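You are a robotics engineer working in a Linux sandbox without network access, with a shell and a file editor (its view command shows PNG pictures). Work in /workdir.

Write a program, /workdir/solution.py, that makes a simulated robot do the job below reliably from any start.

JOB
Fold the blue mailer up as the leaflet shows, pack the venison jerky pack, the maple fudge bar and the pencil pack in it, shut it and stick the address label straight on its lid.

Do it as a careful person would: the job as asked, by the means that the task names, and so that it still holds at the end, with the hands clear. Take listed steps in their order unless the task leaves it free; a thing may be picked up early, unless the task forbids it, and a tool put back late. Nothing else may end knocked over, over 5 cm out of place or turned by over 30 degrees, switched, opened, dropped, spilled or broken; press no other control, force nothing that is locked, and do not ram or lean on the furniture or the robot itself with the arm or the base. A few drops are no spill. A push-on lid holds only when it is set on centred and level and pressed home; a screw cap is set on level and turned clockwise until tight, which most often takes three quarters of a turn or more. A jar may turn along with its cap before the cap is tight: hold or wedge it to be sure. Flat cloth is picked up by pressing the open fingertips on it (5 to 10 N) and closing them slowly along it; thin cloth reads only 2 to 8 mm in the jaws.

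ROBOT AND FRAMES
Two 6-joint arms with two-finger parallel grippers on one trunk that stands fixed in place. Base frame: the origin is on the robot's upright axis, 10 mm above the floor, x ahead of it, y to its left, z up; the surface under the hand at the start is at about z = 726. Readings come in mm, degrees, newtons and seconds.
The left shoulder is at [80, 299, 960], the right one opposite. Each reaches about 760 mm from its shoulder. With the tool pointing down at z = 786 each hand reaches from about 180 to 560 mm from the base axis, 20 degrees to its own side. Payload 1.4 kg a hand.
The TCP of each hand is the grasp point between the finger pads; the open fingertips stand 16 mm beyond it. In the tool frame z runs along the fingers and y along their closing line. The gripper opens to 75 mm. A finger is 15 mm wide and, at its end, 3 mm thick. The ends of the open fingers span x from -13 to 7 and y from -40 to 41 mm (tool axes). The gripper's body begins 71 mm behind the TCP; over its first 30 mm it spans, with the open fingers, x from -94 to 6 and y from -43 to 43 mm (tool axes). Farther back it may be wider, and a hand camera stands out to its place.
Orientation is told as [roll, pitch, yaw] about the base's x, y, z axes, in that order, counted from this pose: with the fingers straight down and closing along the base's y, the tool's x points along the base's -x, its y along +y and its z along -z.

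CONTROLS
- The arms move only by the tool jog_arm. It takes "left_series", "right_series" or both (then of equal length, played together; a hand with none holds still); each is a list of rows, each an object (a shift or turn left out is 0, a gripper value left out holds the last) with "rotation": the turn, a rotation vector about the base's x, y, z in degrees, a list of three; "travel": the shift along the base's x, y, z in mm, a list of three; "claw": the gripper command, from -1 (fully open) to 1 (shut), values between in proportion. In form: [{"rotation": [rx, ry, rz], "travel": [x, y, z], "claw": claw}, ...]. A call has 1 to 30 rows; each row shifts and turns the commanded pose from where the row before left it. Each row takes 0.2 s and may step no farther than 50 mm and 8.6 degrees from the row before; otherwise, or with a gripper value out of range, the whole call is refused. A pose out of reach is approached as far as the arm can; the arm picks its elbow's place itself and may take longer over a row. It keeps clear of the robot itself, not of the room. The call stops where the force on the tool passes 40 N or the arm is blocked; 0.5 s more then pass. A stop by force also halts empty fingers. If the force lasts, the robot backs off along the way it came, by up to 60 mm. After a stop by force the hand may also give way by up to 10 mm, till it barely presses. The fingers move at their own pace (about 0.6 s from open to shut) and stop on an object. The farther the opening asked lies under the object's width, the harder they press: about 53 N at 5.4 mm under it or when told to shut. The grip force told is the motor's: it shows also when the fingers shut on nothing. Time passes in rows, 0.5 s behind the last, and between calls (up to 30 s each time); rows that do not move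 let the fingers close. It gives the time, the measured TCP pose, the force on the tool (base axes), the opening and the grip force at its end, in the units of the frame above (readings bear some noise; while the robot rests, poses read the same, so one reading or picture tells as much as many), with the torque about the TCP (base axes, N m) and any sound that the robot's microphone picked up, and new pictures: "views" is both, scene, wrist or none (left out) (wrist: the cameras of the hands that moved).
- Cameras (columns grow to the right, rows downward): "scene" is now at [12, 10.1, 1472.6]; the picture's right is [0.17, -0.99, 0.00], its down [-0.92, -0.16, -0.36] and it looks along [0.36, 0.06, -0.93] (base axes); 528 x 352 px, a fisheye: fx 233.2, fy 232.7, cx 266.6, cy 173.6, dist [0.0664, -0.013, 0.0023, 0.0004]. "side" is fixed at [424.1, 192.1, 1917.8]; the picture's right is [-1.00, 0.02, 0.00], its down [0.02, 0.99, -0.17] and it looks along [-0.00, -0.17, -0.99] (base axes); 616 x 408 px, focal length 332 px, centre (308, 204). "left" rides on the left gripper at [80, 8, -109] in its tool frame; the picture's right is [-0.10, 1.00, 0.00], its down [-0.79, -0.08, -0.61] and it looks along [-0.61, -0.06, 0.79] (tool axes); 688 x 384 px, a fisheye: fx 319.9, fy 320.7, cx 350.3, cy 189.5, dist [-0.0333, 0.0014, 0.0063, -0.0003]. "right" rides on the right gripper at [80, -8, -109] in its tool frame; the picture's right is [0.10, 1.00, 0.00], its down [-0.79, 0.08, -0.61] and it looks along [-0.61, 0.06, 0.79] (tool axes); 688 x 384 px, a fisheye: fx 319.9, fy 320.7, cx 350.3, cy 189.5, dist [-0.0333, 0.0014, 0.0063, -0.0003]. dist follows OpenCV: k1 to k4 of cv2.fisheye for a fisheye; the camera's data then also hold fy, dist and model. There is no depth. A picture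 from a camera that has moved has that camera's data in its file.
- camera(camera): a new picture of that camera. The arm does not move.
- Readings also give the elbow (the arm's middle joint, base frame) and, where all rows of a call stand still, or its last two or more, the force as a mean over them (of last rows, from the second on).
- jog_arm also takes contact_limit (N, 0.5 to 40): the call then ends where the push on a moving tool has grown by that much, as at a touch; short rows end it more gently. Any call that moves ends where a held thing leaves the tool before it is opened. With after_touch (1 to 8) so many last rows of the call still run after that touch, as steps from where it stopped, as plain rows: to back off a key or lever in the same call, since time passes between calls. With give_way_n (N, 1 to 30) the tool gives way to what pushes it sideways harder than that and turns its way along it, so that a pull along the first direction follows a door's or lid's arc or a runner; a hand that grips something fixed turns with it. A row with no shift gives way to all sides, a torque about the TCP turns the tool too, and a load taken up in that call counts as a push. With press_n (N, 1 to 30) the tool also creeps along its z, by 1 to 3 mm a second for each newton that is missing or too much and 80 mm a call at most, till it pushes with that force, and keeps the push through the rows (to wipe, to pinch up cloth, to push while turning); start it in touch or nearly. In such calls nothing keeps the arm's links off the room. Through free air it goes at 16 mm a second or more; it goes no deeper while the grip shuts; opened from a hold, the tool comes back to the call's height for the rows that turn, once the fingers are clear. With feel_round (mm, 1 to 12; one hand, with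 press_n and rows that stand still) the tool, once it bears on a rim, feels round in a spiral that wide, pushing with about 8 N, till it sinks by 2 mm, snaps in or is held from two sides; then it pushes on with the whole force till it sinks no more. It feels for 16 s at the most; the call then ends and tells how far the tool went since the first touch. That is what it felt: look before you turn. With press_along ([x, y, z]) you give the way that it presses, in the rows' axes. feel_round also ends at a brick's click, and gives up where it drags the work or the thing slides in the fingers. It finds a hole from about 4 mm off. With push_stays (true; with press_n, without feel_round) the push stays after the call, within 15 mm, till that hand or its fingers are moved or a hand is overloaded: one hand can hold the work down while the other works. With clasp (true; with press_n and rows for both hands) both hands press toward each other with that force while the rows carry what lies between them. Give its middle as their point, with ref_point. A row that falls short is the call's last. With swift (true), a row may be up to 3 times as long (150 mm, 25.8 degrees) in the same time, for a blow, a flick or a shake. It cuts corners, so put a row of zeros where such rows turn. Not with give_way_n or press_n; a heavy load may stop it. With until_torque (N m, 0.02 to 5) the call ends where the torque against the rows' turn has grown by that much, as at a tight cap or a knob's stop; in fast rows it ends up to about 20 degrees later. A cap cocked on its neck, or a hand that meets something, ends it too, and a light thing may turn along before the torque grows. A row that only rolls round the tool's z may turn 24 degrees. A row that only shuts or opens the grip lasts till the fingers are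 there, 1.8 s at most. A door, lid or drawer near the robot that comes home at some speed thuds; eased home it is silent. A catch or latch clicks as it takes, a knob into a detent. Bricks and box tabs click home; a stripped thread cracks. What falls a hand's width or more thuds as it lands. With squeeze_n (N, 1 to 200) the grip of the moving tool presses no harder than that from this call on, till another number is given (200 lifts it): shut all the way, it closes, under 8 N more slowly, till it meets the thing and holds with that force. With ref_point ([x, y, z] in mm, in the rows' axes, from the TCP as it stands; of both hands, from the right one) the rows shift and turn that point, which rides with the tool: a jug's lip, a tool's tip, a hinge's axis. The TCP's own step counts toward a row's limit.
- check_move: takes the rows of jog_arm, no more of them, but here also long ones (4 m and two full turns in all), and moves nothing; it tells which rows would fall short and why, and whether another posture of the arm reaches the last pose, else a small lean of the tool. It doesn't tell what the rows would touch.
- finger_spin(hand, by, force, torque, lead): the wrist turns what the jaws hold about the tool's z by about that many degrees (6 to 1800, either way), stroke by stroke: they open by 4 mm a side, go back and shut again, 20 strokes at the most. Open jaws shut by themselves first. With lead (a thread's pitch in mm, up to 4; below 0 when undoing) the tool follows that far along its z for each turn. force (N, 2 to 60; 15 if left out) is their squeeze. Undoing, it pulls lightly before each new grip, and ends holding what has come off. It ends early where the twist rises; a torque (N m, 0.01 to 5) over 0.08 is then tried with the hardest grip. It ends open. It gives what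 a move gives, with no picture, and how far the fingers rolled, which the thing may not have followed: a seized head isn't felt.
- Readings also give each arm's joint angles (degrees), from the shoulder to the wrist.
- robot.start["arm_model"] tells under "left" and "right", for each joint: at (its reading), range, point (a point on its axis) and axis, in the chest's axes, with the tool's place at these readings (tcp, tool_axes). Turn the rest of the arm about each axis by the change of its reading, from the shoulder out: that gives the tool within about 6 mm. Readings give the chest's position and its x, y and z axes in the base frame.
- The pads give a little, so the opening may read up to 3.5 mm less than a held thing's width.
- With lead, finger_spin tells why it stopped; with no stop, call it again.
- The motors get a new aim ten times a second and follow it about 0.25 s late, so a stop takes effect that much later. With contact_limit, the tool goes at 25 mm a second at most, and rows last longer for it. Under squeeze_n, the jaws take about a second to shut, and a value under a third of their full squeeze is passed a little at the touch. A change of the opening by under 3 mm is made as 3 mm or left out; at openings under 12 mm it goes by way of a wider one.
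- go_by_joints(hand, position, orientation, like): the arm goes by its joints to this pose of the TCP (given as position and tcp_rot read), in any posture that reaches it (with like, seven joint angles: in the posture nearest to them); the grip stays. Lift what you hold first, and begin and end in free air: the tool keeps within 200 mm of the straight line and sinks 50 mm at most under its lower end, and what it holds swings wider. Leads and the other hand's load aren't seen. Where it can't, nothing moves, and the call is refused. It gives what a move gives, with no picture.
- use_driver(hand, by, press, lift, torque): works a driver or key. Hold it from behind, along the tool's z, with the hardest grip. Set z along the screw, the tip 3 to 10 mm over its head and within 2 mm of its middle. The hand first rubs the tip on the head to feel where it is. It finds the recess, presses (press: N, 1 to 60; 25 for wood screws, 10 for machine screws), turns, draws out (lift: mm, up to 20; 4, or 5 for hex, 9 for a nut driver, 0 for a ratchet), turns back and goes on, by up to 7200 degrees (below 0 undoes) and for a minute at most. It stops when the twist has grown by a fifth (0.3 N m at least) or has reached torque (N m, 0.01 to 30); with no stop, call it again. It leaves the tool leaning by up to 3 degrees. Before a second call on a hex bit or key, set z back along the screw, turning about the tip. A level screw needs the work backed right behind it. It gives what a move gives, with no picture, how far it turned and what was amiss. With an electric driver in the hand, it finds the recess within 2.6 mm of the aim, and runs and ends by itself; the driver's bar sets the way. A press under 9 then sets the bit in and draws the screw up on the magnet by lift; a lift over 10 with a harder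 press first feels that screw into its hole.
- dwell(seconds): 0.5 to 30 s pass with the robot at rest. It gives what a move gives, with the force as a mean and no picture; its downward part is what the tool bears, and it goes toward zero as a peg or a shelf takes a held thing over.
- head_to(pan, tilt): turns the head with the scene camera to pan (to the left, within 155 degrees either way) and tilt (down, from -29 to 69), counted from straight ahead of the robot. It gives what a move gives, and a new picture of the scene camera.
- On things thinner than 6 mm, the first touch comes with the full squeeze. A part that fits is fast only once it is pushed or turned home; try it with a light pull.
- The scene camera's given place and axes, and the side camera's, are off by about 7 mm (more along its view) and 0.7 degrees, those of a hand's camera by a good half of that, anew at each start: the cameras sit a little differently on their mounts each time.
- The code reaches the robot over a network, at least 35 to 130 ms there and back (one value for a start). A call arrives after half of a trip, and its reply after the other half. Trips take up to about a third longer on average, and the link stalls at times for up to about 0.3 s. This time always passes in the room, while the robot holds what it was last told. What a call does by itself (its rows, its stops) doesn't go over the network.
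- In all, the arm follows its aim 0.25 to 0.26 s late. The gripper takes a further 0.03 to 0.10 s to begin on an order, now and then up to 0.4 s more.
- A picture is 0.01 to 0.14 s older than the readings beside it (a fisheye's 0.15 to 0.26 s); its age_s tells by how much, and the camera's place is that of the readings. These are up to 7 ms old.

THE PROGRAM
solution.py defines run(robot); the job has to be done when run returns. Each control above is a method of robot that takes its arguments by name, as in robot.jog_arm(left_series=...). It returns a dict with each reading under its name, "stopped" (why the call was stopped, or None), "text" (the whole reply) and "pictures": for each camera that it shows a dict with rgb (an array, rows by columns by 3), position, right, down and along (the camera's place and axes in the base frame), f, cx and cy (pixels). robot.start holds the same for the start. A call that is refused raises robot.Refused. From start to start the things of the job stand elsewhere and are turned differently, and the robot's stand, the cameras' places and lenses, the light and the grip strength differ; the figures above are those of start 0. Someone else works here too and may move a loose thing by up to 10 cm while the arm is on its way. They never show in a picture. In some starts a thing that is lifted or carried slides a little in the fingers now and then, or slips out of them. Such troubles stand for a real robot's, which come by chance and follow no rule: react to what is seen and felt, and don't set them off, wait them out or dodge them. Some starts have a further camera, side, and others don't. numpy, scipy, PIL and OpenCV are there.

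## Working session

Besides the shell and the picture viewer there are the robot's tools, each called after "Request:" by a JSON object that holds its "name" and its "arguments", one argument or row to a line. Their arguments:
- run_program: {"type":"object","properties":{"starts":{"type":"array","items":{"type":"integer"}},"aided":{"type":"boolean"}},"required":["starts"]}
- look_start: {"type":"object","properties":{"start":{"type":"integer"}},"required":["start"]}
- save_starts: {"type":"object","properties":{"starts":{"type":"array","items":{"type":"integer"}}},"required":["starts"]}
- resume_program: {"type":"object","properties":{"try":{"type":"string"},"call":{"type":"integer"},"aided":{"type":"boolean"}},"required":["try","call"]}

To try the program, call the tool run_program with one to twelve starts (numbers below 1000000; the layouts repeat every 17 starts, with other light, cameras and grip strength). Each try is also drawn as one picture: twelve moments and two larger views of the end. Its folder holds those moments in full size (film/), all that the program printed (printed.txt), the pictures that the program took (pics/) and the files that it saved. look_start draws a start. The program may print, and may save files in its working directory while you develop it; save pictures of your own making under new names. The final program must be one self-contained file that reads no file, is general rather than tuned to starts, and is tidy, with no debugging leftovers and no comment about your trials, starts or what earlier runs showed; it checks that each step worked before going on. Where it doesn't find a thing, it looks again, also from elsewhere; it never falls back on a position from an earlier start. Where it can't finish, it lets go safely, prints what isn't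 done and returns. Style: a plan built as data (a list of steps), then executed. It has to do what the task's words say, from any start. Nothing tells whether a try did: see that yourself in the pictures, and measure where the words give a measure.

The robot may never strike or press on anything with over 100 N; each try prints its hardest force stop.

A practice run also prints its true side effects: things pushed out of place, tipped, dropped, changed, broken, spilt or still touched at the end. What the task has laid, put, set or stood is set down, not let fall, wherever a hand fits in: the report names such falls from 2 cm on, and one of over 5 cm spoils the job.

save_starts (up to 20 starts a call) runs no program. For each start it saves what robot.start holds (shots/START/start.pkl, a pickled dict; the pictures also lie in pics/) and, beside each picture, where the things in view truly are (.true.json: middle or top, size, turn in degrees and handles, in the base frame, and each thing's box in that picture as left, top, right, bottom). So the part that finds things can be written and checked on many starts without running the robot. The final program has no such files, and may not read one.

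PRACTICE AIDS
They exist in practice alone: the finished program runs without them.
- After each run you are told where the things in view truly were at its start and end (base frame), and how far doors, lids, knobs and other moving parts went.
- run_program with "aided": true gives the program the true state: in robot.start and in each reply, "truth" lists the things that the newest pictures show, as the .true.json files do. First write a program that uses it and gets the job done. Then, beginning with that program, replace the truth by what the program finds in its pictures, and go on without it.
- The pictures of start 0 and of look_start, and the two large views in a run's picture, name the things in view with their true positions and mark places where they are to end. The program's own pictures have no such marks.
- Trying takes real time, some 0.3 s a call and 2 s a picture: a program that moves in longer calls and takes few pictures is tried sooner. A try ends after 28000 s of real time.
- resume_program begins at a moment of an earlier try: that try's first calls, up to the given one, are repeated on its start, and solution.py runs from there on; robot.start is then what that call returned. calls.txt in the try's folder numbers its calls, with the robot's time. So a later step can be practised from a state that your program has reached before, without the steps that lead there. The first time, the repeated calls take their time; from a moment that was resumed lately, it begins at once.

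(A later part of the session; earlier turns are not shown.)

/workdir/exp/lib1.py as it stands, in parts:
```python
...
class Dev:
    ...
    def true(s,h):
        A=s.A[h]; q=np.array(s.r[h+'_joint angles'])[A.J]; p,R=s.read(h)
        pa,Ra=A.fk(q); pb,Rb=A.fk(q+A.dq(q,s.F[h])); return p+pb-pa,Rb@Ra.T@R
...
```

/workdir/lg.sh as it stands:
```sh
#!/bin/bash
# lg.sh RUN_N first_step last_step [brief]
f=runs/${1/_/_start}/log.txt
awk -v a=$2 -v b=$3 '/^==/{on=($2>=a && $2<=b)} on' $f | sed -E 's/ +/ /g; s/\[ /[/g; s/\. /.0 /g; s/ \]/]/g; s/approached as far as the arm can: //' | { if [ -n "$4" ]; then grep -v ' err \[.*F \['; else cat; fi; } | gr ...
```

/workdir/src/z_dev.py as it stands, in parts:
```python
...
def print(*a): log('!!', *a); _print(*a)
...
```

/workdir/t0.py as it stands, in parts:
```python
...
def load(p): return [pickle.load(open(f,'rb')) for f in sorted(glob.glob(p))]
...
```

```bash
cd /workdir; cat src/a_geom.py | sed -n 1,300p
```

```text
"""Fold the blue mailer, pack it, shut it and stick the address label on its lid.

Lengths are in mm, angles in degrees, forces in N.  Work on the mailer is written
in its own frame: u to the right, v toward the lid, z up from the table.
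"""
import itertools
import re
from collections import namedtuple
from contextlib import suppress
from functools import lru_cache, partial

import cv2
import numpy as np
from scipy.ndimage import distance_transform_edt, map_coordinates
from scipy.optimize import least_squares, minimize
from scipy.spatial import cKDTree
from scipy.spatial.distance import cdist
from scipy.spatial.transform import Rotation

LEFT, HEAD, RIGHT = -1, 0, 1
SIDES = (LEFT, RIGHT)
NAME = {LEFT: "left", HEAD: "scene", RIGHT: "right"}
RAD = np.pi / 180


class Trouble(Exception):
    """A step did not have the effect that it should."""


# ---------------------------------------------------------------- geometry

def rot_x(a):
    c, s = np.cos(a * RAD), np.sin(a * RAD)
    return np.array([[1, 0, 0], [0, c, -s], [0, s, c]])


def rot_y(a):
    c, s = np.cos(a * RAD), np.sin(a * RAD)
    return np.array([[c, 0, s], [0, 1, 0], [-s, 0, c]])


def rot_z(a):
    c, s = np.cos(a * RAD), np.sin(a * RAD)
    return np.array([[c, -s, 0], [s, c, 0], [0, 0, 1]])


def from_rotvec(vector):
    return cv2.Rodrigues(np.asarray(vector, float) * RAD)[0]


def to_rotvec(matrix):
    return Rotation.from_matrix(matrix).as_rotvec(degrees=True)


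def norm(vectors):
    return np.linalg.norm(vectors, axis=-1)


def unit(vectors):
    return vectors / (norm(vectors)[..., None] + 1e-9)


def wrap(angle, period=360):
    return (angle + period / 2) % period - period / 2


def lattice(low, high, pitch):
    """Points that fill a box, its faces included."""
    return np.array(list(itertools.product(
        *[np.linspace(a, b, int(np.ceil((b - a) / pitch)) + 1) for a, b in zip(low, high)])))


def climb(merit, start, steps, tolerance):
    """The nearby point at which the merit is highest."""
    simplex = np.vstack([start, start + np.diag(steps)])
    options = {"initial_simplex": simplex, "xatol": tolerance, "fatol": np.inf, "maxfev": 150}
    return minimize(lambda point: -merit(point), start, method="Nelder-Mead", options=options).x


def turns(axes, points):
    """Twists (6 x n) of turning by one degree about each axis through its point."""
    axes = np.atleast_2d(axes)
    return RAD * np.hstack([axes, np.cross(points, axes)]).T


def shifts(axes):
    """Twists (6 x n) of shifting by one mm along each axis."""
    return np.hstack([np.zeros_like(axes), axes]).T


class Frame:
    """An upright frame: its origin in the base frame and its turn about z."""

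    def __init__(self, origin, yaw):
        self.origin, self.yaw, self.axes = np.array(origin, float), yaw, rot_z(yaw)

    def to_base(self, points):
        return self.origin + np.asarray(points, float) @ self.axes.T

    def to_local(self, points):
        return (points - self.origin) @ self.axes


# ---------------------------------------------------------------- the arms

TOOL_DOWN = np.diag([-1.0, 1, -1])
TIP = np.array([0, 0, 16.0])
CORNER = np.array([6, 0, 16.0])  # of the fingertips, on the camera's side
WRIST = np.array([-44, 0, -166.3])
WRIST_LINK = (-44, 0, -240, 35)  # roughly, as a ball in the tool frame
JOINT_RANGE = np.array([[-148, 173], [-88, 118], [20, 175], [-88, 88], [2, 178], [-118, 118]])
MID_POSTURE = np.array([0, 20, 100, 60, 90, 0.0])
SERVO_LAG = np.array([0.08, 0.18, 0.2, 0.28, 0.32, 0.3])
SERVO_STIFFNESS = np.array([380, 380, 380, 21, 20, 18.0])  # N m / rad
LINK_MASS = np.array([1.4, 1.0, 0.47, 0.4, 0.7])
PLATE = np.array([[-200, -420, 840], [165, 420, 895]])  # corners of the plate that bears the arms
Posture = namedtuple("Posture", "tcp rot points axes motor")


def shoulder(side):
    return np.array([60.0, -300 * side, 960])


def forward(side, q):
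    trunk = rot_z(side * q[0])
    upper = trunk @ rot_y(q[1])
    fore = upper @ rot_y(q[2] - 90)
    wrist = fore @ rot_y(q[3] - 90)
    hand = wrist @ rot_x(side * (90 - q[4]))
    rot = hand @ rot_z(-side * q[5]) @ TOOL_DOWN
    points = np.cumsum([shoulder(side), 20 * trunk[:, 0], 264 * upper[:, 2],
                        fore @ [245, 0, 60], -74 * wrist[:, 2], np.zeros(3)], axis=0)
    axes = np.array([side * trunk[:, 2], *[trunk[:, 1]] * 3, -side * wrist[:, 0], -side * hand[:, 2]])
    return Posture(points[5] - rot @ WRIST, rot, points, axes, points[5] + 72 * wrist[:, 0])


def inverse(side, tcp, rot):
    """Joint angles for a tool pose (or many), and by about how many mm it stays within reach."""
    x, y, z = (tcp + rot @ WRIST - shoulder(side)).T
    azimuth = np.arctan2(y, x)
    along_x, along_y, upward = np.moveaxis(rot @ TOOL_DOWN, (-2, -1), (0, 1))
    ahead = np.cos(azimuth) * along_x + np.sin(azimuth) * along_y
    aside = np.cos(azimuth) * along_y - np.sin(azimuth) * along_x
    pitch = np.arctan2(ahead[2], upward[2])
    out, up = np.hypot(x, y) - 20 + 74 * np.sin(pitch), z + 74 * np.cos(pitch)
    upper, fore = 264, np.hypot(245, 60)
    bend = np.arccos(np.clip((out ** 2 + up ** 2 - upper ** 2 - fore ** 2) / (2 * upper * fore), -1, 1))
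    lift = np.arctan2(out, up) - np.arctan2(fore * np.sin(bend), upper + fore * np.cos(bend))
    elbow = bend + np.arctan2(60, 245)
    q = np.array([side * azimuth, lift, elbow, pitch - lift - elbow + np.pi,
                  np.arccos(-side * np.clip(aside[2], -1, 1)), -side * np.arctan2(aside[0], aside[1])]).T / RAD
    margin = np.minimum(q - JOINT_RANGE[:, 0], JOINT_RANGE[:, 1] - q).min(-1)
    return q, np.minimum(2 * margin, upper + fore - 1 - np.hypot(out, up))


def jacobian(posture):
    """Shift and turn of the tool per degree of each joint."""
    return np.vstack([RAD * np.cross(posture.axes, posture.tcp - posture.points).T, posture.axes.T])


def push_torques(posture, point, force):
    return np.cross(posture.axes, point - posture.points) @ force / 1000


def joint_loads(posture, force):
    """Torques on the joints from the arm's weight and from pushing with the fingertips."""
    p = posture.points
    centres = np.vstack([(p[1:4] + p[2:5]) / 2, p[5] + np.outer([35, 85], posture.rot[:, 2])])
    loads = -push_torques(posture, posture.tcp, force)
    for j in range(1, 6):
        lever = LINK_MASS[j - 1:] @ (centres[j - 1:] - p[j])
        loads[j] += 9.81e-3 * (lever[0] * posture.axes[j, 1] - lever[1] * posture.axes[j, 0])
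    return loads


@lru_cache(None)
def hand_balls(opening):
    """Balls (x, y, z, radius) in the tool frame that together cover the hand."""
    balls = [(82, 0, -125, 24), (45, 0, -125, 14), (20, 0, -125, 14), (-44, 0, -135, 44), (-44, 0, -175, 50)]
    for y in SIDES:
        for rise in (5, 18, 32, 47, 62, 77):
            half = np.interp(rise, [0, 16, 41, 86], [1, 2, 5.5, 12.5])
            balls += [(x, y * (opening / 2 + half), 16 - rise, 7 + half / 2)
                      for x in np.linspace(-1, -rise, 1 + rise // 15)]
        balls += [(x, y * reach, -90, 20) for x in (-12, -44, -76) for reach in (15, max(28, opening / 2 + 4))]
    return np.array(balls)


def placed(balls, origin, axes):
    return np.c_[origin + balls[:, :3] @ axes.T, balls[:, 3]]


def arm_balls(posture, hand):
    p = posture.points
    links = np.vstack([np.linspace(p[j], p[j + 1], 7) for j in (1, 2, 3)])[2:]
    return np.vstack([placed(hand, posture.tcp, posture.rot), np.c_[links, np.full(len(links), 52)], [*posture.motor, 35]])


def hold_rot(turn=0.0, front=0.0, right=0.0):
    """Tool axes in a work frame: the camera looks from the front at no turn, and
    the wrist leans to the front and to the right by the given angles."""
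    return rot_x(front) @ rot_y(right) @ rot_z(turn + 90) @ TOOL_DOWN


# ---------------------------------------------------------------- the mailer

CARD = 2.4
Panel = namedtuple("Panel", "parent pivot axis outline cut")


def mailer_panels():
    """The blank's panels.  An outline runs anticlockwise; 'c' marks its cut edges."""
    def across(*half):
        return [*half, *[(-u, v) for u, v in reversed(half)]]

    middle = {
        "base": (None, (0, 0), (0, 0), across((98.2, -59), (98.2, 59)), "...."),
        "front": ("base", (0, -59), (-1, 0), across((96, -131.5), (96, -59)), "...c"),
        "back": ("base", (0, 59), (1, 0), across((96, 59), (96, 132)), "...."),
        "lid": ("back", (0, 132), (1, 0), across((88, 132), (88, 246.5)), "...."),
        "tuck": ("lid", (0, 246.5), (1, 0), across((82.3, 246.5), (82.3, 291), (77.5, 305), (63, 311.7)), "ccccccc."),
    }
    paired = {
        "front ear": ("front", 95, [(95, -129.4), (124, -128.3), (150, -114), (150, -60.4), (95, -60.4)], "cccc."),
        "back ear": ("back", 95, [(95, 60.4), (150, 60.4), (150, 114), (124, 128.3), (95, 129.4)], "cccc."),
        "wing": ("lid", 87, [(87, 134), (97, 136), (110, 141.5), (122, 149.5), (138, 166), (151, 184),
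                             (151, 218), (87, 239.7)], "ccccccc."),
        "outer": ("base", 98.2, [(98.2, -60.4), (171.2, -60.4), (171.2, 60.4), (98.2, 60.4)], "c.c."),
        "ridge": ("outer", 171.2, [(171.2, -60.4), (178, -56), (178, 56), (171.2, 60.4)], "c.c."),
        "inner": ("ridge", 178, [(178, -56), (248.3, -53.5), (248.3, 53.5), (178, 56)], "ccc."),
    }
    panels = {name: Panel(parent, np.array([*pivot, 0.0]), np.array([*axis, 0.0]), np.array(outline), cut)
              for name, (parent, pivot, axis, outline, cut) in middle.items()}
    for side, (name, (parent, u, outline, cut)) in itertools.product(SIDES, paired.items()):
        if side == LEFT:
            outline, cut = [(-a, b) for a, b in reversed(outline)], cut[-2::-1] + cut[-1]
        panels[name, side] = Panel((parent, side) if parent in paired else parent, np.array([side * u, 0.0, 0]),
                                   np.array([0.0, -side, 0]), np.array(outline), cut)
    return panels


PANELS = mailer_panels()
PARTS = list(PANELS)


def edge_samples():
    """Points along all panel edges: panel number, place, outward normal, whether cut."""
    rows = []
    for number, (name, panel) in enumerate(PANELS.items()):
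        for a, b, kind in zip(panel.outline, np.roll(panel.outline, -1, axis=0), panel.cut):
            length, (du, dv) = norm(b - a), unit(b - a)
            for s in np.linspace(3.5, length - 3.5, int(length / 5.5)) if length > 10 else ():
                u, v = a + s * np.array([du, dv])
                notch = name == "front" and abs(u) < 13
                tab = abs(u) > 247 and 19 < abs(v) < 45
                if not (notch or tab):
                    rows.append((number, u, v, 0, dv, -du, 0, kind == "c"))
    rows = np.array(rows)
    return rows[:, 0].astype(int), rows[:, 1:4], rows[:, 4:7], rows[:, 7] > 0


EDGE_PANEL, EDGE_POINT, EDGE_NORMAL, EDGE_CUT = edge_samples()


def panel_poses(frame, angles):
    """For each panel the turn and shift that take the flat blank's points to the base frame."""
    rots, offsets = [frame.axes], [frame.origin + [0, 0, CARD / 2]]
    for name, angle in zip(PARTS[1:], angles):
        panel = PANELS[name]
        parent = PARTS.index(panel.parent)
        fold = from_rotvec(panel.axis * angle)
        rots.append(rots[parent] @ fold)
        offsets.append(offsets[parent] + rots[parent] @ (panel.pivot - fold @ panel.pivot))
    return np.array(rots), np.array(offsets)


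def card_points(rots, offsets):
    """Points spread over all panels."""
    points = []
    for panel, rot, offset in zip(PANELS.values(), rots, offsets):
        low, high = panel.outline.min(0), panel.outline.max(0)
        points.append(offset + lattice(low, high, 14) @ rot[:, :2].T)
    return np.vstack(points)


def card_depth(eye, rays, rots, offsets):
    """How far each ray goes till it meets a panel; infinite where it meets none."""
    depth = np.full(len(rays), np.inf)
    for panel, rot, offset in zip(PANELS.values(), rots, offsets):
        start, way = (eye - offset) @ rot, rays @ rot
        along = -start[2] / (way[:, 2] + 1e-12)
        hit = start[:2] + along[:, None] * way[:, :2]
        sides = np.roll(panel.outline, -1, axis=0) - panel.outline
        outward = sides[:, ::-1] * [1, -1]
        inside = (hit @ outward.T <= (panel.outline * outward).sum(1)).all(1) & (along > 0)
        depth = np.where(inside, np.minimum(depth, along), depth)
    return depth
```

```bash
cd /workdir; cat src/b_see.py; cat exp/e7.py | head -70
```

```text
# ---------------------------------------------------------------- pictures

MAP_PITCH = 4.0
MAP = np.dstack(np.meshgrid(np.arange(100, 900, MAP_PITCH), np.arange(-720, 720, MAP_PITCH), 0, indexing="ij"))


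def grown(mask, pixels):
    """The mask grown by so many pixels, or shrunk where that is negative."""
    kernel = cv2.getStructuringElement(cv2.MORPH_ELLIPSE, (2 * abs(pixels) + 1,) * 2)
    return (cv2.dilate if pixels > 0 else cv2.erode)(np.uint8(mask), kernel) > 0


class View:
    """One picture, with the camera's place as far as it is known."""

    def __init__(self, side, picture, reading=None, push=None, cast=1.0):
        self.side, self.picture, self.reading, self.push = side, picture, reading, push
        gains = np.array([cast, 1, 1 / cast])
        self.rgb = cv2.GaussianBlur(np.float32(np.minimum(picture["rgb"] * gains, 255 * gains.min())), (0, 0), 0.6)
        red, blue = self.rgb[..., 0], self.rgb[..., 2]
        self.contrast = blue - red
        self.blueness = self.contrast / (blue + red + 20)
        self.focal = np.array([picture["f"], picture.get("fy", picture["f"])])
        self.centre = np.array([picture["cx"], picture["cy"]])
        self.lens = np.r_[picture["dist"][::-1], 1]
        self.wobble = np.zeros(6)
        self.eye, self.axes = given_pose(picture)

    def project(self, points):
        local = (points - self.eye) @ self.axes
        radius = norm(local[..., :2]) + 1e-9
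        angle = np.minimum(np.arctan2(radius, local[..., 2]), 1.6)
        return self.centre + self.focal * local[..., :2] * (angle * np.polyval(self.lens, angle ** 2) / radius)[..., None]

    def rays(self, pixels):
        flat = (pixels - self.centre) / self.focal
        table = np.linspace(0, 1.6, 200)
        angle = np.interp(norm(flat), table * np.polyval(self.lens, table ** 2), table)[..., None]
        return np.concatenate([unit(flat) * np.sin(angle), np.cos(angle)], axis=-1) @ self.axes.T

    def on_level(self, pixels, z):
        rays = self.rays(pixels)
        return self.eye + rays * (z - self.eye[2]) / np.minimum(rays[..., 2:], -1e-3)

    def sample(self, image, pixels):
        return map_coordinates(image, [pixels[..., 1], pixels[..., 0]], order=1, mode="nearest")

    def mask_robot(self, balls):
        """Mark the pixels that show the room and not the robot, and of those the card's."""
        rows, columns = self.contrast.shape
        pixels = np.dstack(np.meshgrid(np.arange(1.5, columns, 4), np.arange(1.5, rows, 4)))
        rays = self.rays(pixels)
        centres = balls[:, :3] - self.eye
        far = norm(centres) > balls[:, 3] + 30
        cones = np.sqrt(1 - (balls[far, 3] / norm(centres[far])) ** 2)
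        clear = (rays @ unit(centres[far]).T < cones).all(-1) & (norm(pixels - self.centre) < columns / 2)
        if self.eye[2] > PLATE[0, 2]:
            clear &= self.on_level(pixels, PLATE[0, 2] + 35 * (self.side == HEAD))[..., 0] > PLATE[1, 0]
        self.clear = np.kron(cv2.erode(np.uint8(clear), np.ones((3, 3))), np.ones((4, 4))) > 0
        _, patches, stats, _ = cv2.connectedComponentsWithStats(np.uint8(self.blueness > 0.19))
        areas = np.r_[0, stats[1:, cv2.CC_STAT_AREA]]
        self.card = (areas > areas.max() / 12)[patches] & self.clear

    def shows(self, points):
        pixels = self.project(points)
        framed = ((pixels > 5) & (pixels < np.array(self.clear.shape[::-1]) - 6)).all(-1)
        return framed & (self.sample(np.uint8(self.clear), pixels) > 0)

    def colour_cast(self):
        """The gain of red over blue that gives the card its usual colour."""
        blue = self.blueness[self.card]
        return float(np.exp(np.arctanh(np.median(blue)) - np.arctanh(0.33))) if len(blue) > 2000 else 1.0

    def from_above(self, image, z):
        """The image as a map of the level z, and where the map is valid."""
        points = MAP + [0, 0, z]
        return cv2.remap(image, np.float32(self.project(points)), None, cv2.INTER_LINEAR), self.shows(points)

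    def outline_mask(self, rots, offsets):
        mask = np.zeros(self.contrast.shape, np.uint8)
        for panel, rot, offset in zip(PANELS.values(), rots, offsets):
            corners = self.project(offset + panel.outline @ rot[:, :2].T)
            cv2.fillPoly(mask, [np.int32(corners * 16)], 1, shift=4)
        return mask > 0

    def match_edges(self, rots, offsets, reach):
        """Look up to `reach` pixels across each visible card edge for where the blue ends.

        Returns the samples' numbers, their places, the pixels gained per mm of their
        shift, and the pixels to the edge found (NaN where there is none).
        """
        rot = rots[EDGE_PANEL]
        middle = offsets[EDGE_PANEL] + np.einsum("nij,nj->ni", rot, EDGE_POINT)
        outward = np.einsum("nij,nj->ni", rot, EDGE_NORMAL)
        sight = unit(middle - self.eye)
        facing = -(sight * rot[:, :, 2]).sum(1)
        across = unit(np.cross(sight, np.cross(rot[:, :, 2], outward))) * np.sign(facing)[:, None]
        face = rot[:, :, 2] * np.sign(facing)[:, None]
        points = middle + CARD / 2 * np.where(EDGE_CUT[:, None], face, across)
        pixels = self.project(points)
        slope = np.stack([self.project(points + step) - pixels for step in np.eye(3)], axis=-1)
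        along = np.einsum("nij,nj->ni", slope, np.cross(rot[:, :, 2], outward))
        normal = unit(along[:, ::-1] * [1, -1])
        normal *= np.sign(np.einsum("ni,nij,nj->n", normal, slope, across))[:, None]
        gain = np.einsum("ni,nij->nj", normal, slope)
        scale = norm(gain)

        def depth_at(pixels_out):
            return card_depth(self.eye, unit(middle + across * (pixels_out / scale)[:, None] - self.eye), rots, offsets)

        rim = -CARD * scale * (face * across).sum(1) * EDGE_CUT
        free = np.isinf(depth_at(0.5 * scale)) & np.isinf(depth_at(CARD * scale + 2))
        on_card = ~free & (rim > 0.9) & (depth_at(0 * scale) > norm(middle - self.eye) - 4)
        backed = np.isfinite(depth_at(-np.maximum(rim, 0) / 2 - 3))
        index = np.flatnonzero((free | on_card) & backed & self.shows(points))

        steps = np.arange(-reach - 3, reach + 3.1, 0.5)
        line = pixels[index, None] + steps[:, None] * normal[index, None]
        blueness = self.sample(self.blueness, line)
        fall = -np.gradient(self.sample(self.contrast, line), axis=1)
        before, peak, after = fall[:, 5:-7], fall[:, 6:-6], fall[:, 7:-5]
        inner, outer = blueness[:, 1:-11], np.minimum(blueness[:, 8:-4], blueness[:, 10:-2])
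        limit = np.where(free[index, None], 0.3 * inner, inner - 0.12)
        valid = (inner > 0.17) & (outer < limit) & (peak > 1.5) & (peak >= before) & (peak > after)
        places = steps[6:-6] + 0.25 * (before - after) / np.minimum(before - 2 * peak + after, -1e-3)
        places += np.where(free, 0, np.hypot(rim / 2, 0.9) - rim / 2)[index, None]
        best = np.where(valid, abs(places), np.inf).argmin(1)
        found = np.where(valid.any(1), places[np.arange(len(index)), best], np.nan)
        return index, points[index], gain[index], found


def given_pose(picture):
    axes = Rotation.from_matrix(np.array([picture["right"], picture["down"], picture["along"]]).T)
    return np.array(picture["position"], float), axes.as_matrix()


# ---------------------------------------------------------------- what is where

class Belief:
    """A Kalman filter over the errors of arms and cameras and the state of the mailer.

    Each camera has 28 entries: the 21 errors of its arm (see error_terms), the shift
    and turn of its mount and the bias of its edges.  They are followed by the
    mailer's x, y, z and yaw and by the angles of its creases.
    """
    CAMERA = 28
    POSE = 3 * CAMERA
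    CREASES = POSE + 4
    SIZE = CREASES + len(PARTS) - 1
    WOBBLE = np.array([0.8, 0.8, 0.8, 0.18, 0.18, 0.18])

    def __init__(self, mounts):
        self.mounts = mounts
        self.mean = np.r_[np.zeros(self.POSE), 360, 0, 735, -90, np.zeros(len(PARTS) - 1)]
        hand = np.r_[0.4, 0.4, 0.7, 3.5, 1.2, 2.5, 0.01, 0.02, 0.06, 0.15, 0.3, 0.2, 0.01, 0.01, 0.01, 0.08, 0.08, 0.08,
                     4, 4, 3, 3, 3, 6, 0.5, 0.5, 0.5, 0.2]
        head = np.r_[np.ones(21), 6, 6, 12, 0.7, 0.7, 0.7, 0.2]
        spread = np.diag(np.r_[hand, head, hand, 30, 30, 30, 5, np.full(len(PARTS) - 1, 0.05)])
        for side in SIDES:
            first = self.CAMERA * (side + 1)
            self.mean[first + 6:first + 18] = 0, 0.04, 0.11, 0.22, 0.1, 0.1, 0, 0, 0, 0.08, 0.07, 0.05
            spread[first + 18:first + 21, first:first + 6] = -jacobian(forward(side, MID_POSTURE))[:3] * hand[:6]
        self.cov = spread @ spread.T

    @property
    def frame(self):
        return Frame(self.mean[self.POSE:self.POSE + 3], self.mean[self.POSE + 3])

    @property
    def table(self):
        return self.mean[self.POSE + 2]

    def slot(self, part):
        return self.CREASES + PARTS.index(part) - 1

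    def angle(self, part):
        return self.mean[self.slot(part)]

    def poses(self):
        return panel_poses(self.frame, self.mean[self.CREASES:])

    def assume(self, slot, value, doubt):
        self.mean[slot] = value
        self.cov[slot, :] = self.cov[:, slot] = 0
        self.cov[slot, slot] = doubt ** 2

    def expect(self, part, angle, doubt):
        self.assume(self.slot(part), angle, doubt)

    def expect_at(self, frame, doubt=8.0):
        for k, value, scale in ((0, frame.origin[0], 1), (1, frame.origin[1], 1), (3, frame.yaw, 0.4)):
            self.assume(self.POSE + k, value, doubt * scale)

    def loosen(self, place, angle):
        self.expect_at(self.frame, place)
        for part in PARTS[1:]:
            self.expect(part, self.angle(part), angle if abs(self.angle(part)) > 3 else 0.5)

    def fix_errors(self):
        for slot in [*range(self.POSE), self.POSE + 2]:
            self.assume(slot, self.mean[slot], 1e-3)

    def errors(self, side):
        return self.mean[self.CAMERA * (side + 1):][:self.CAMERA]

    def error_terms(self, side, joints, push):
        """How much each joint is ahead of its reading per unit of each error: per joint
        an offset, a bend under load and a play, and then a shift of the whole hand."""
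        arm = forward(side, joints)
        loads = joint_loads(arm, push)
        shift = np.linalg.pinv(jacobian(arm))[:, :3]
        shift /= max(1, abs(shift @ self.errors(side)[18:21]).max() / 8.6)
        return np.hstack([np.eye(6), np.diag(loads), np.diag(np.tanh(loads / 0.05)), shift])

    def to_reading(self, side, joints, push):
        return joints - self.error_terms(side, joints, push) @ self.errors(side)[:21]

    def from_reading(self, side, reading, push):
        joints = reading
        for _ in range(6):
            joints = joints + reading - self.to_reading(side, joints, push)
        return joints

    def place(self, view):
        """Put the view's camera where it is believed to be; returns its twist per entry."""
        own, twists = self.errors(view.side), np.zeros((6, self.CAMERA))
        if view.side == HEAD:
            eye, axes = given_pose(view.picture)
        else:
            joints = self.from_reading(view.side, view.reading, view.push)
            arm = forward(view.side, joints)
            eye, axes = arm.tcp + arm.rot @ self.mounts[view.side][0], arm.rot @ self.mounts[view.side][1]
            twists[:, :21] = turns(arm.axes, arm.points) @ self.error_terms(view.side, joints, view.push)
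        mount = own[21:27] + view.wobble
        view.eye, view.axes = eye + axes @ mount[:3], axes @ from_rotvec(mount[3:])
        twists[:, 21:27] = np.hstack([shifts(axes.T), turns(axes.T, view.eye)])
        return twists

    def search(self, view, yaws):
        """Put the mailer where its outline covers the blue of the picture best; returns how well."""
        score = np.float32(np.where(view.card, 1, -1) * view.clear)
        score = cv2.copyMakeBorder(score, *[80] * 4, cv2.BORDER_CONSTANT)
        frame = self.frame
        for turns_tried in (yaws, np.arange(-12, 13, 3), np.arange(-3, 4)):
            found = []
            for yaw in frame.yaw + np.array(turns_tried):
                mask = np.uint8(view.outline_mask(*panel_poses(Frame(frame.origin, yaw), self.mean[self.CREASES:])))
                x, y, width, height = cv2.boundingRect(mask)
                match = cv2.matchTemplate(score, np.float32(mask[y:y + height, x:x + width]), cv2.TM_CCORR)
                _, best, _, corner = cv2.minMaxLoc(match)
                found.append((best / mask.sum(), yaw, np.subtract(corner, (x + 80, y + 80))))
            share, yaw, shift = max(found, key=lambda entry: entry[0])
            frame = Frame(view.on_level(view.project(frame.origin) + shift, self.table), wrap(yaw + 90) - 90)
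        self.expect_at(frame, 15)
        return share

    def agreement(self, views):
        """The share of the blue and of the mailer's outline that lie on each other."""
        poses = self.poses()
        masks = [(view.outline_mask(*poses) & view.clear, view.card) for view in views]
        return (sum((a & b).sum() for a, b in masks) + 500) / (sum((a | b).sum() for a, b in masks) + 500)

    def scan(self, views, part, angles):
        """Set a crease to the angle that the pictures bear out best."""
        expected, scores = self.angle(part), []
        for angle in angles:
            self.mean[self.slot(part)] = angle
            found = np.concatenate([view.match_edges(*self.poses(), 3)[3] for view in views])
            edges = np.nansum(1.3 - (found / 4) ** 2) - 0.3 * len(found)
            scores.append(edges + 1000 * self.agreement(views) - 0.05 * abs(angle - expected))
        self.expect(part, angles[np.argmax(scores)], 4)

    def panel_twists(self, rots, offsets):
        twists = np.zeros((len(PARTS), 6, self.SIZE - self.POSE))
        twists[0, :, :4] = np.hstack([shifts(np.eye(3)), turns([0, 0, 1.0], offsets[0])])
        for k, panel in enumerate(PANELS.values()):
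            if panel.parent:
                twists[k] = twists[PARTS.index(panel.parent)]
                twists[k, :, 3 + k] = turns(rots[k] @ panel.axis, offsets[k] + rots[k] @ panel.pivot)[:, 0]
        return twists

    def update(self, views, reach=16.0):
        """Fit the state to the card's edges in the views; returns the share of edges that fit."""
        prior = np.r_[self.mean, np.zeros(6 * len(views))]
        firmness = np.diag(np.r_[np.zeros(self.SIZE), np.tile(self.WOBBLE ** -2, len(views))])
        firmness[:self.SIZE, :self.SIZE] = np.linalg.inv(self.cov)
        state = np.concatenate([self.mean] + [view.wobble for view in views])
        for pixels in np.r_[reach, np.geomspace(reach, 2.5, int(2.5 * np.log(reach / 2.5)) + 2), 2.5]:
            rots, offsets = self.poses()
            panel_twists = self.panel_twists(rots, offsets)
            normal, pull = firmness.copy(), firmness @ (prior - state)
            fits = []
            for number, view in enumerate(views):
                camera_twists = self.place(view)
                index, points, gain, found = view.match_edges(
                    rots, offsets, max(2, pixels / 3) if view.side == HEAD else pixels)
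                miss = found - self.errors(view.side)[27]
                noise = np.hypot(0.4, 0.5 * norm(gain))
                fits.append(abs(miss) < 2.5 * noise)
                wrench = np.hstack([np.cross(points, gain), gain])
                first = self.CAMERA * (view.side + 1)
                slopes = np.zeros((len(index), len(state)))
                slopes[:, first:first + self.CAMERA] = -wrench @ camera_twists
                slopes[:, first + 27] = 1
                slopes[:, self.POSE:self.SIZE] = np.einsum("ni,nij->nj", wrench, panel_twists[EDGE_PANEL[index]])
                slopes[:, self.SIZE + 6 * number:][:, :6] = slopes[:, first + 21:first + 27]
                spread = np.maximum(noise, pixels / (12 if view.side == HEAD else 4))
                weight = np.nan_to_num(0.3 / (spread ** 2 + miss ** 2 / 2))
                normal += slopes.T @ (slopes * weight[:, None])
                pull += slopes.T @ (weight * np.nan_to_num(miss))
            state += np.linalg.solve(normal, pull)
            self.mean = state[:self.SIZE].copy()
            for view, wobble in zip(views, state[self.SIZE:].reshape(-1, 6)):
                view.wobble = wobble.copy()
        self.cov = np.linalg.inv(normal)[:self.SIZE, :self.SIZE]
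        for view in views:
            self.place(view)
        fits = np.concatenate(fits)
        return fits.sum() / max(len(fits), 30)

    def try_update(self, views, reach, least):
        """Update, but only if at least that share of the edges then fits."""
        before = self.mean.copy(), self.cov
        fitted = self.update(views, reach) >= least
        if not fitted:
            self.mean, self.cov = before
        return fitted


def read_pose(reply, side):
    rot = Rotation.from_euler("xyz", reply[NAME[side] + "_tcp_rot"], degrees=True).as_matrix() @ TOOL_DOWN
    return np.array(reply[NAME[side] + "_position"], float), rot

def main(d):
    d.c=np.array([381,-385,726.]); d.M=RZ(-88); d.ex(' '.join(['base','fw','bw','l','tf']+[a+b for a in 'lr' for b in ('fe','be','lw','ow','wt','iw')]))
    l=30; Q=RX(l)@RY(35)@O(-90); n=RX(l)@[0,-1,0]
    def T(v,z,w,**k): return R(np.array([0,v,z])+n*w/2,Q,w,[-8,0,16],**k)
    d.go(R([-100,-10,170],O(0),40),R([0,-10,170],O(-90)),T(-45,130,40),T(-45,81,40),tag='pre',views='both')
    d.go(T(-21,79,40),T(-21,77,20),R(n=2),v=6,tag='in',views='wrist')
    d.go(T(-21,76,12,n=2),T(-21,75.5,0,n=2),R(n=4),tag='grip',views='wrist')
    d.go(T(-21,90,0),v=3,tag='l15',views='wrist')
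    d.go(T(-15,110,0),v=3,tag='l35',views='wrist')
    d.go(T(-5,135,0),v=4,tag='l60',views='wrist')
    d.go(T(-5,175,0),v=6,tag='l100',views='both')
    d.c=np.array([462,-19,726.]); d.M=RZ(-82); U=15
    d.ex('',fw=90,bw=90,lfe=90,rfe=90,lbe=90,rbe=90,low=90,row=90,lwt=90,rwt=90,liw=90,riw=90,llw=90,rlw=90,l=91,tf=90)
    def T(v,z,l,w=0,**k): return R([U,v,z],RX(l)@RY(35)@O(-90),w,[-8,0,16],**k)
    d.go(T(-37,170,45),M(T(-28,125,60),L([-90,10,130],RY(-30)@O(-90),0)),tag='above',views='both')
    d.go(T(-30,106,60),v=4,tag='z90',views='both')
    d.go(T(-33,94,60),v=3,tag='z80',views='both')
    d.go(L([U,32,100]),L([U,32,78],v=5),L(None,None,None,None,DN(8)),L(n=5),tag='press',views='both')
    d.go(T(-33,97,60,10,n=3),R(n=2),tag='open',views='both')
    d.go(T(-70,105,60,10),v=4,tag='back',views='both')
    d.go(M(T(-85,120,60,10),L(None,None,None,None,Z0)),L([-60,10,130]),tag='off',views='both')
```

```bash
cd /workdir; ./lg.sh 069_4 18 20 | head -110; ls runs | tail -20
```

```text
== 18 tuck the flap in call 522 t783
 spare 45 lying 156
 526 peek [453.3 4.7 740.0 -89.1] err [-0.7 -0.3 -2.0 -0.1] fit 0.95
 527 lwt=94 liw=86
 527 t792 l [-92.4 14.4 73.4] err [2.6 -0.6 -2.6] F [-2.1 -1.5 25.2] g 0.0
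 530 penc[462, 9, 784] y-88 t0 mapl[464, 4, 752] y92 t0 veni[462, 6, 768] y92 t0 blue[456, 4, 743] y-87 t0 tf=100 l=58
 531 t801 r [31.1 -56.5 70.9] err [1.1 -9.3 -5.5] F [3.1 -7.6 1.2] g 0.0
 534 penc[463, 9, 784] y-87 t0 mapl[465, 4, 752] y92 t0 blue[457, 4, 743] y-87 t0
 534 t802 r [29.5 -56.8 54.5] err [-0.5 -7.8 -5.5] F [2.2 -5.4 0.8] g 0.0
 537 penc[486, 13, 784] y-80 t0 mapl[489, 9, 752] y100 t0 veni[486, 10, 768] y100 t0 blue[482, 8, 743] y-79 t0 tf=65 l=66
 537 t807 l [-64.5 3.2 111.1] err [3.5 5.8 3.2] F [-0.4 5.2 5.7] g 0.0
 540 penc[492, 15, 784] y-77 t0 mapl[495, 11, 752] y103 t0 veni[493, 12, 768] y103 t0 blue[488, 10, 743] y-76 t0 l=69 tf=46
 540 t810 l [-63.6 1.0 104.3] err [4.4 6.7 3.1] F [-0.6 0.3 1.8] g 0.0
 540 t810 r [68.1 -89.1 138.8] err [-1.9 0.9 -1.2] F [-2.6 2.5 -0.6] g 0.0
 543 veni[492, 12, 768] y103 t0 l=87 tf=39
 543 t815 l [-63.7 -5.0 77.9] err [4.3 6.0 0.4] F [0.5 2.9 16.1] g 0.0
 546 tf=46 l=69
 546 t817 l [-78.9 -10.7 134.5] err [1.1 0.3 0.0] F [0.9 0.1 -2.1] g 0.0
 548 penc[492, 15, 784] y-76 t0
 556 inspect 0.93 [487.5 10.4 740.0 -75.8] err [-0.5 0.4 -2.0 0.2] lwt 90/94 liw 90/86 fit 0.97
== 18 tuck the flap in call 556 t824
 spare 59 lying 184
 560 peek [487.0 9.6 740.0 -76.2] err [-1.0 -0.4 -2.0 -0.2] lwt 90/94 liw 90/86 fit 0.99
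 561 t839 l [-93.4 15.5 73.8] err [1.6 0.5 -2.2] F [-1.1 1.4 25.9] g 0.0
 564 tf=114 l=53
 565 t847 r [30.0 -48.0 73.8] err [0.0 -0.8 -2.6] F [2.1 -5.7 -0.2] g 0.0
 568 l=58
 568 t849 r [28.2 -46.6 60.2] err [-1.8 2.4 0.2] F [-0.3 -1.2 3.9] g 0.0
 571 l=64
 571 t854 l [-66.7 -1.1 108.4] err [1.3 1.5 0.5] F [-1.9 2.2 3.4] g 0.0
 574 penc[492, 14, 784] y-76 t0 mapl[495, 10, 752] y104 t0 veni[493, 11, 768] y104 t0 blue[489, 9, 743] y-75 t0 l=69 tf=103
 574 t856 l [-65.6 -4.5 102.0] err [2.4 1.3 0.7] F [0.7 4.4 2.4] g 0.0
 574 t856 r [69.8 -89.6 139.0] err [-0.2 0.4 -1.0] F [0.0 -0.8 -1.7] g 0.0
 577 l=91 tf=88
 577 t862 l [-65.6 -9.9 73.2] err [2.4 1.1 -4.3] F [-0.4 0.6 13.2] g 0.0
 580 t863 l [-80.3 -11.2 132.3] err [-0.3 -0.2 -2.2] F [-1.7 -2.0 -1.0] g 0.0
 590 inspect 0.95 [488.1 8.2 740.0 -75.3] err [-0.9 -0.8 -2.0 -0.3] lwt 90/93 liw 90/86 fit 0.97
== 20 stick the address label on the lid call 590 t870
 spare 26 lying 187
 592 spot addre r [-5.2 -2.5 0.2]
 593 t880 r [37.4 -85.9 33.8] err [-2.8 -1.6 -1.8] F [-0.0 -0.6 1.4] g 40.0
 596 spot addre r [-3.6 -1.6 0.4]
 597 t884 r [-1.6 -21.6 13.2] err [-1.6 -0.6 0.2] F [-0.6 -0.2 -3.4] g 0.0
 600 t885 r [290.3 -197.0 87.2] err [-1.5 0.8 0.2] F [-1.0 0.8 -2.8] g 0.0
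!! stick the address label on the lid: the right hand does not hold the address label
 603 t888 r [337.3 342.0 900.5] err [0.0 2.0 -0.6] F [-0.8 0.1 -2.6] g 0.0
 613 inspect 0.95 [488.2 9.0 740.0 -75.2] err [-0.8 0.0 -2.0 -0.2] lwt 90/93 liw 90/86 fit 0.97
== 20 stick the address label on the lid call 613 t897
 spare 27 lying 186
 615 spot addre r [-9.0 2.3 -0.0]
 616 t907 r [18.1 -89.7 42.7] err [-2.4 0.5 -3.1] F [1.2 0.0 1.8] g 40.0
 619 spot addre r [-4.3 0.9 0.0]
 620 addr[398, -338, 828] y-126 t0 ['stopped in row 15 (right hand): the force on the tool passed its limit at 48 N (the readings are from after the stop); the 
 620 t911 r [-5.7 -19.1 15.3] err [0.0 0.0 0.] F [8.6 -3.7 10.1] g 0.3
!! stick the address label on the lid: stopped in row 15 (right hand): the force on the tool passed its limit at 48 N (the readings are from after the stop); th
 623 addr[398, -338, 828] y-127 t0
 624 addr[399, -338, 829] y-126 t0 ['stopped in row 3 (right hand): the force on the tool passed its limit at 57 N (the readings are from after the stop); the c
 624 inspect 1.00 [488.2 9.0 740.0 -75.2] err [-0.8 0.0 -2.0 -0.2] lwt 90/93 liw 90/86 fit 0.97
!! stick the address label on the lid: stopped in row 3 (right hand): the force on the tool passed its limit at 57 N (the readings are from after the stop); the
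 625 addr[400, -338, 829] y-126 t0
 626 addr[407, -125, 912] y72 t85
 630 addr[404, -229, 912] y72 t86
 631 addr[404, -229, 912] y72 t85
 632 inspect 0.95 [488.0 9.9 740.0 -75.1] err [-1.0 0.9 -2.0 -0.1] lwt 90/93 liw 90/86 fit 0.94
== 20 stick the address label on the lid call 632 t923
 spare 27 lying 185
 633 addr[267, -272, 867] y-113 t86
 634 addr[269, -273, 868] y-113 t83
 634 spot addre r None
 635 addr[257, -270, 867] y-116 t100
 636 addr[246, -532, 901] y-49 t89
 637 spot venis s None
 637 spot maple s None
 637 spot penci s None
 637 spot addre s None
 638 addr[342, -465, 901] y1 t93
 639 spot venis r None
 639 spot maple r None
 639 spot penci r None
 639 spot addre r None
 640 addr[514, -417, 906] y-34 t92
 641 addr[512, -420, 907] y-41 t97
 641 spot venis r None
 641 spot maple r None
 641 spot penci r None
 641 spot addre r None
 642 addr[519, -249, 911] y-32 t94
 643 addr[518, -250, 911] y-31 t96
 643 spot venis r None
 643 spot maple r None
 643 spot penci r None
 643 spot addre r None
 644 addr[327, -254, 904] y-87 t101
 645 addr[334, -256, 903] y-84 t92
 645 spot venis r None
 645 spot maple r None
 645 spot penci r None
 645 spot addre r None
 646 addr[324, -159, 900] y89 t89
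 647 addr[324, -160, 900] y89 t89
 647 spot venis r None
 647 spot maple r None
 647 spot penci r None
 647 spot addre r None
 648 addr[326, -162, 900] y90 t92
 649 spot venis l None
 649 spot maple l None
 649 spot penci l None
 649 spot addre l None
 651 spot venis l None
055_start9
056_start0
056_start12
056_start2
057_start0
057_start12
058_start0
059_start0
060_start12
061_start0
061_start4
061_start5
062_start4
063_start4
064_start4
065_start4
066_start4
067_start4
068_start4
069_start4
```

```bash
cd /workdir; cat show.py; ls runs/069_start4/pics | tail -60 | head -40; python3 - <<'E'
import json,glob
for f in sorted(glob.glob('shots/4/pics/*scene*.true.json'))[:1]:
    for t in json.load(open(f)) if isinstance(json.load(open(f)),list) else json.load(open(f))['things']:
        if 'mailer ' not in t['name']: print(t)
E
```

```text
"""show.py RUN_N cols scale [-e] calls... (a-b ranges, optional :lrs)"""
from t0 import *
run='/workdir/runs/'+sys.argv[1].replace('_','_start'); ims=[]; edges='-e' in sys.argv
for sp in sys.argv[4:]:
    if sp=='-e': continue
    if '_' in sp: run='/workdir/runs/'+sp.replace('_','_start'); continue
    k,_,cs=sp.partition(':'); a,_,b=k.partition('-')
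    for f in sorted(glob.glob(run+'/p*.pkl')):
        n=int(f.split('/')[-1][1:-6])
        if int(a)<=n<=int(b or a) and f[-5] in (cs or 'lrs'):
            B,v=pic(f); im=draw(B,v) if edges else v.picture['rgb'][:,:,::-1].copy()
            im=cv2.rotate(im,1) if v.side else cv2.resize(im[50:242,92:436],(688,384),interpolation=cv2.INTER_CUBIC)
            cv2.putText(im,'%d%s'%(n,f[-5]),(4,30),0,1,(0,255,255),2); ims.append(im)
mont(ims,int(sys.argv[2]),float(sys.argv[3]))
662_left.json
662_left.png
663_right.json
663_right.png
665_right.json
665_right.png
667_left.json
667_left.png
668_right.json
668_right.png
669_right.json
669_right.png
671_left.json
671_left.png
672_right.json
672_right.png
677_left.json
677_left.png
678_scene.json
678_scene.png
679_right.json
679_right.png
681_left.json
681_left.png
682_right.json
682_right.png
684_right.json
684_right.png
687_scene.json
687_scene.png
689_right.json
689_right.png
691_right.json
691_right.png
693_right.json
693_right.png
695_right.json
695_right.png
697_right.json
697_right.png
{'name': 'blue mailer', 'centre': [418.0, 33.0, 743.0], 'size': [196.0, 118.0, 3.0], 'yaw': -85.0, 'tilt': 0, 'foot_top_z': [741.0, 744.0], 'box': [214, 275, 276, 313]}
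{'name': 'venison jerky pack', 'centre': [652.0, 446.0, 753.0], 'size': [118.0, 46.0, 16.0], 'yaw': 113.0, 'tilt': 0, 'foot_top_z': [745.0, 761.0], 'box': [134, 227, 163, 249]}
{'name': 'maple fudge bar', 'centre': [577.0, 417.0, 753.0], 'size': [100.0, 42.0, 16.0], 'yaw': 111.0, 'tilt': 0, 'foot_top_z': [745.0, 761.0], 'box': [136, 242, 162, 263]}
{'name': 'pencil pack', 'centre': [502.0, 389.0, 753.0], 'size': [95.0, 46.0, 16.0], 'yaw': 109.0, 'tilt': 0, 'foot_top_z': [745.0, 761.0], 'box': [137, 257, 165, 280]}
{'name': 'address label', 'centre': [393.0, -334.0, 816.0], 'size': [62.0, 85.0, 0.0], 'yaw': -126.0, 'tilt': 0, 'foot_top_z': [815.0, 817.0], 'box': [341, 276, 364, 295]}
```

```bash
cd /workdir; ls runs/069_start4/*.pkl | sed -n 1,200p | grep -E "p(59|60|61|62)" | tr '\n' ' '; python3 show.py 069_4 4 0.7 592-598:r
```

```text
runs/069_start4/p590_r.pkl runs/069_start4/p592_r.pkl runs/069_start4/p594_l.pkl runs/069_start4/p595_r.pkl runs/069_start4/p596_r.pkl runs/069_start4/p598_l.pkl runs/069_start4/p599_r.pkl runs/069_start4/p601_l.pkl runs/069_start4/p602_r.pkl runs/069_start4/p604_l.pkl runs/069_start4/p605_r.pkl runs/069_start4/p608_l.pkl runs/069_start4/p609_s.pkl runs/069_start4/p610_r.pkl runs/069_start4/p612_l.pkl runs/069_start4/p613_r.pkl runs/069_start4/p615_r.pkl runs/069_start4/p617_l.pkl runs/069_start4/p618_r.pkl runs/069_start4/p619_r.pkl runs/069_start4/p621_l.pkl runs/069_start4/p622_r.pkl runs/069_start4/p627_l.pkl runs/069_start4/p628_s.pkl runs/069_start4/p629_r.pkl 
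```

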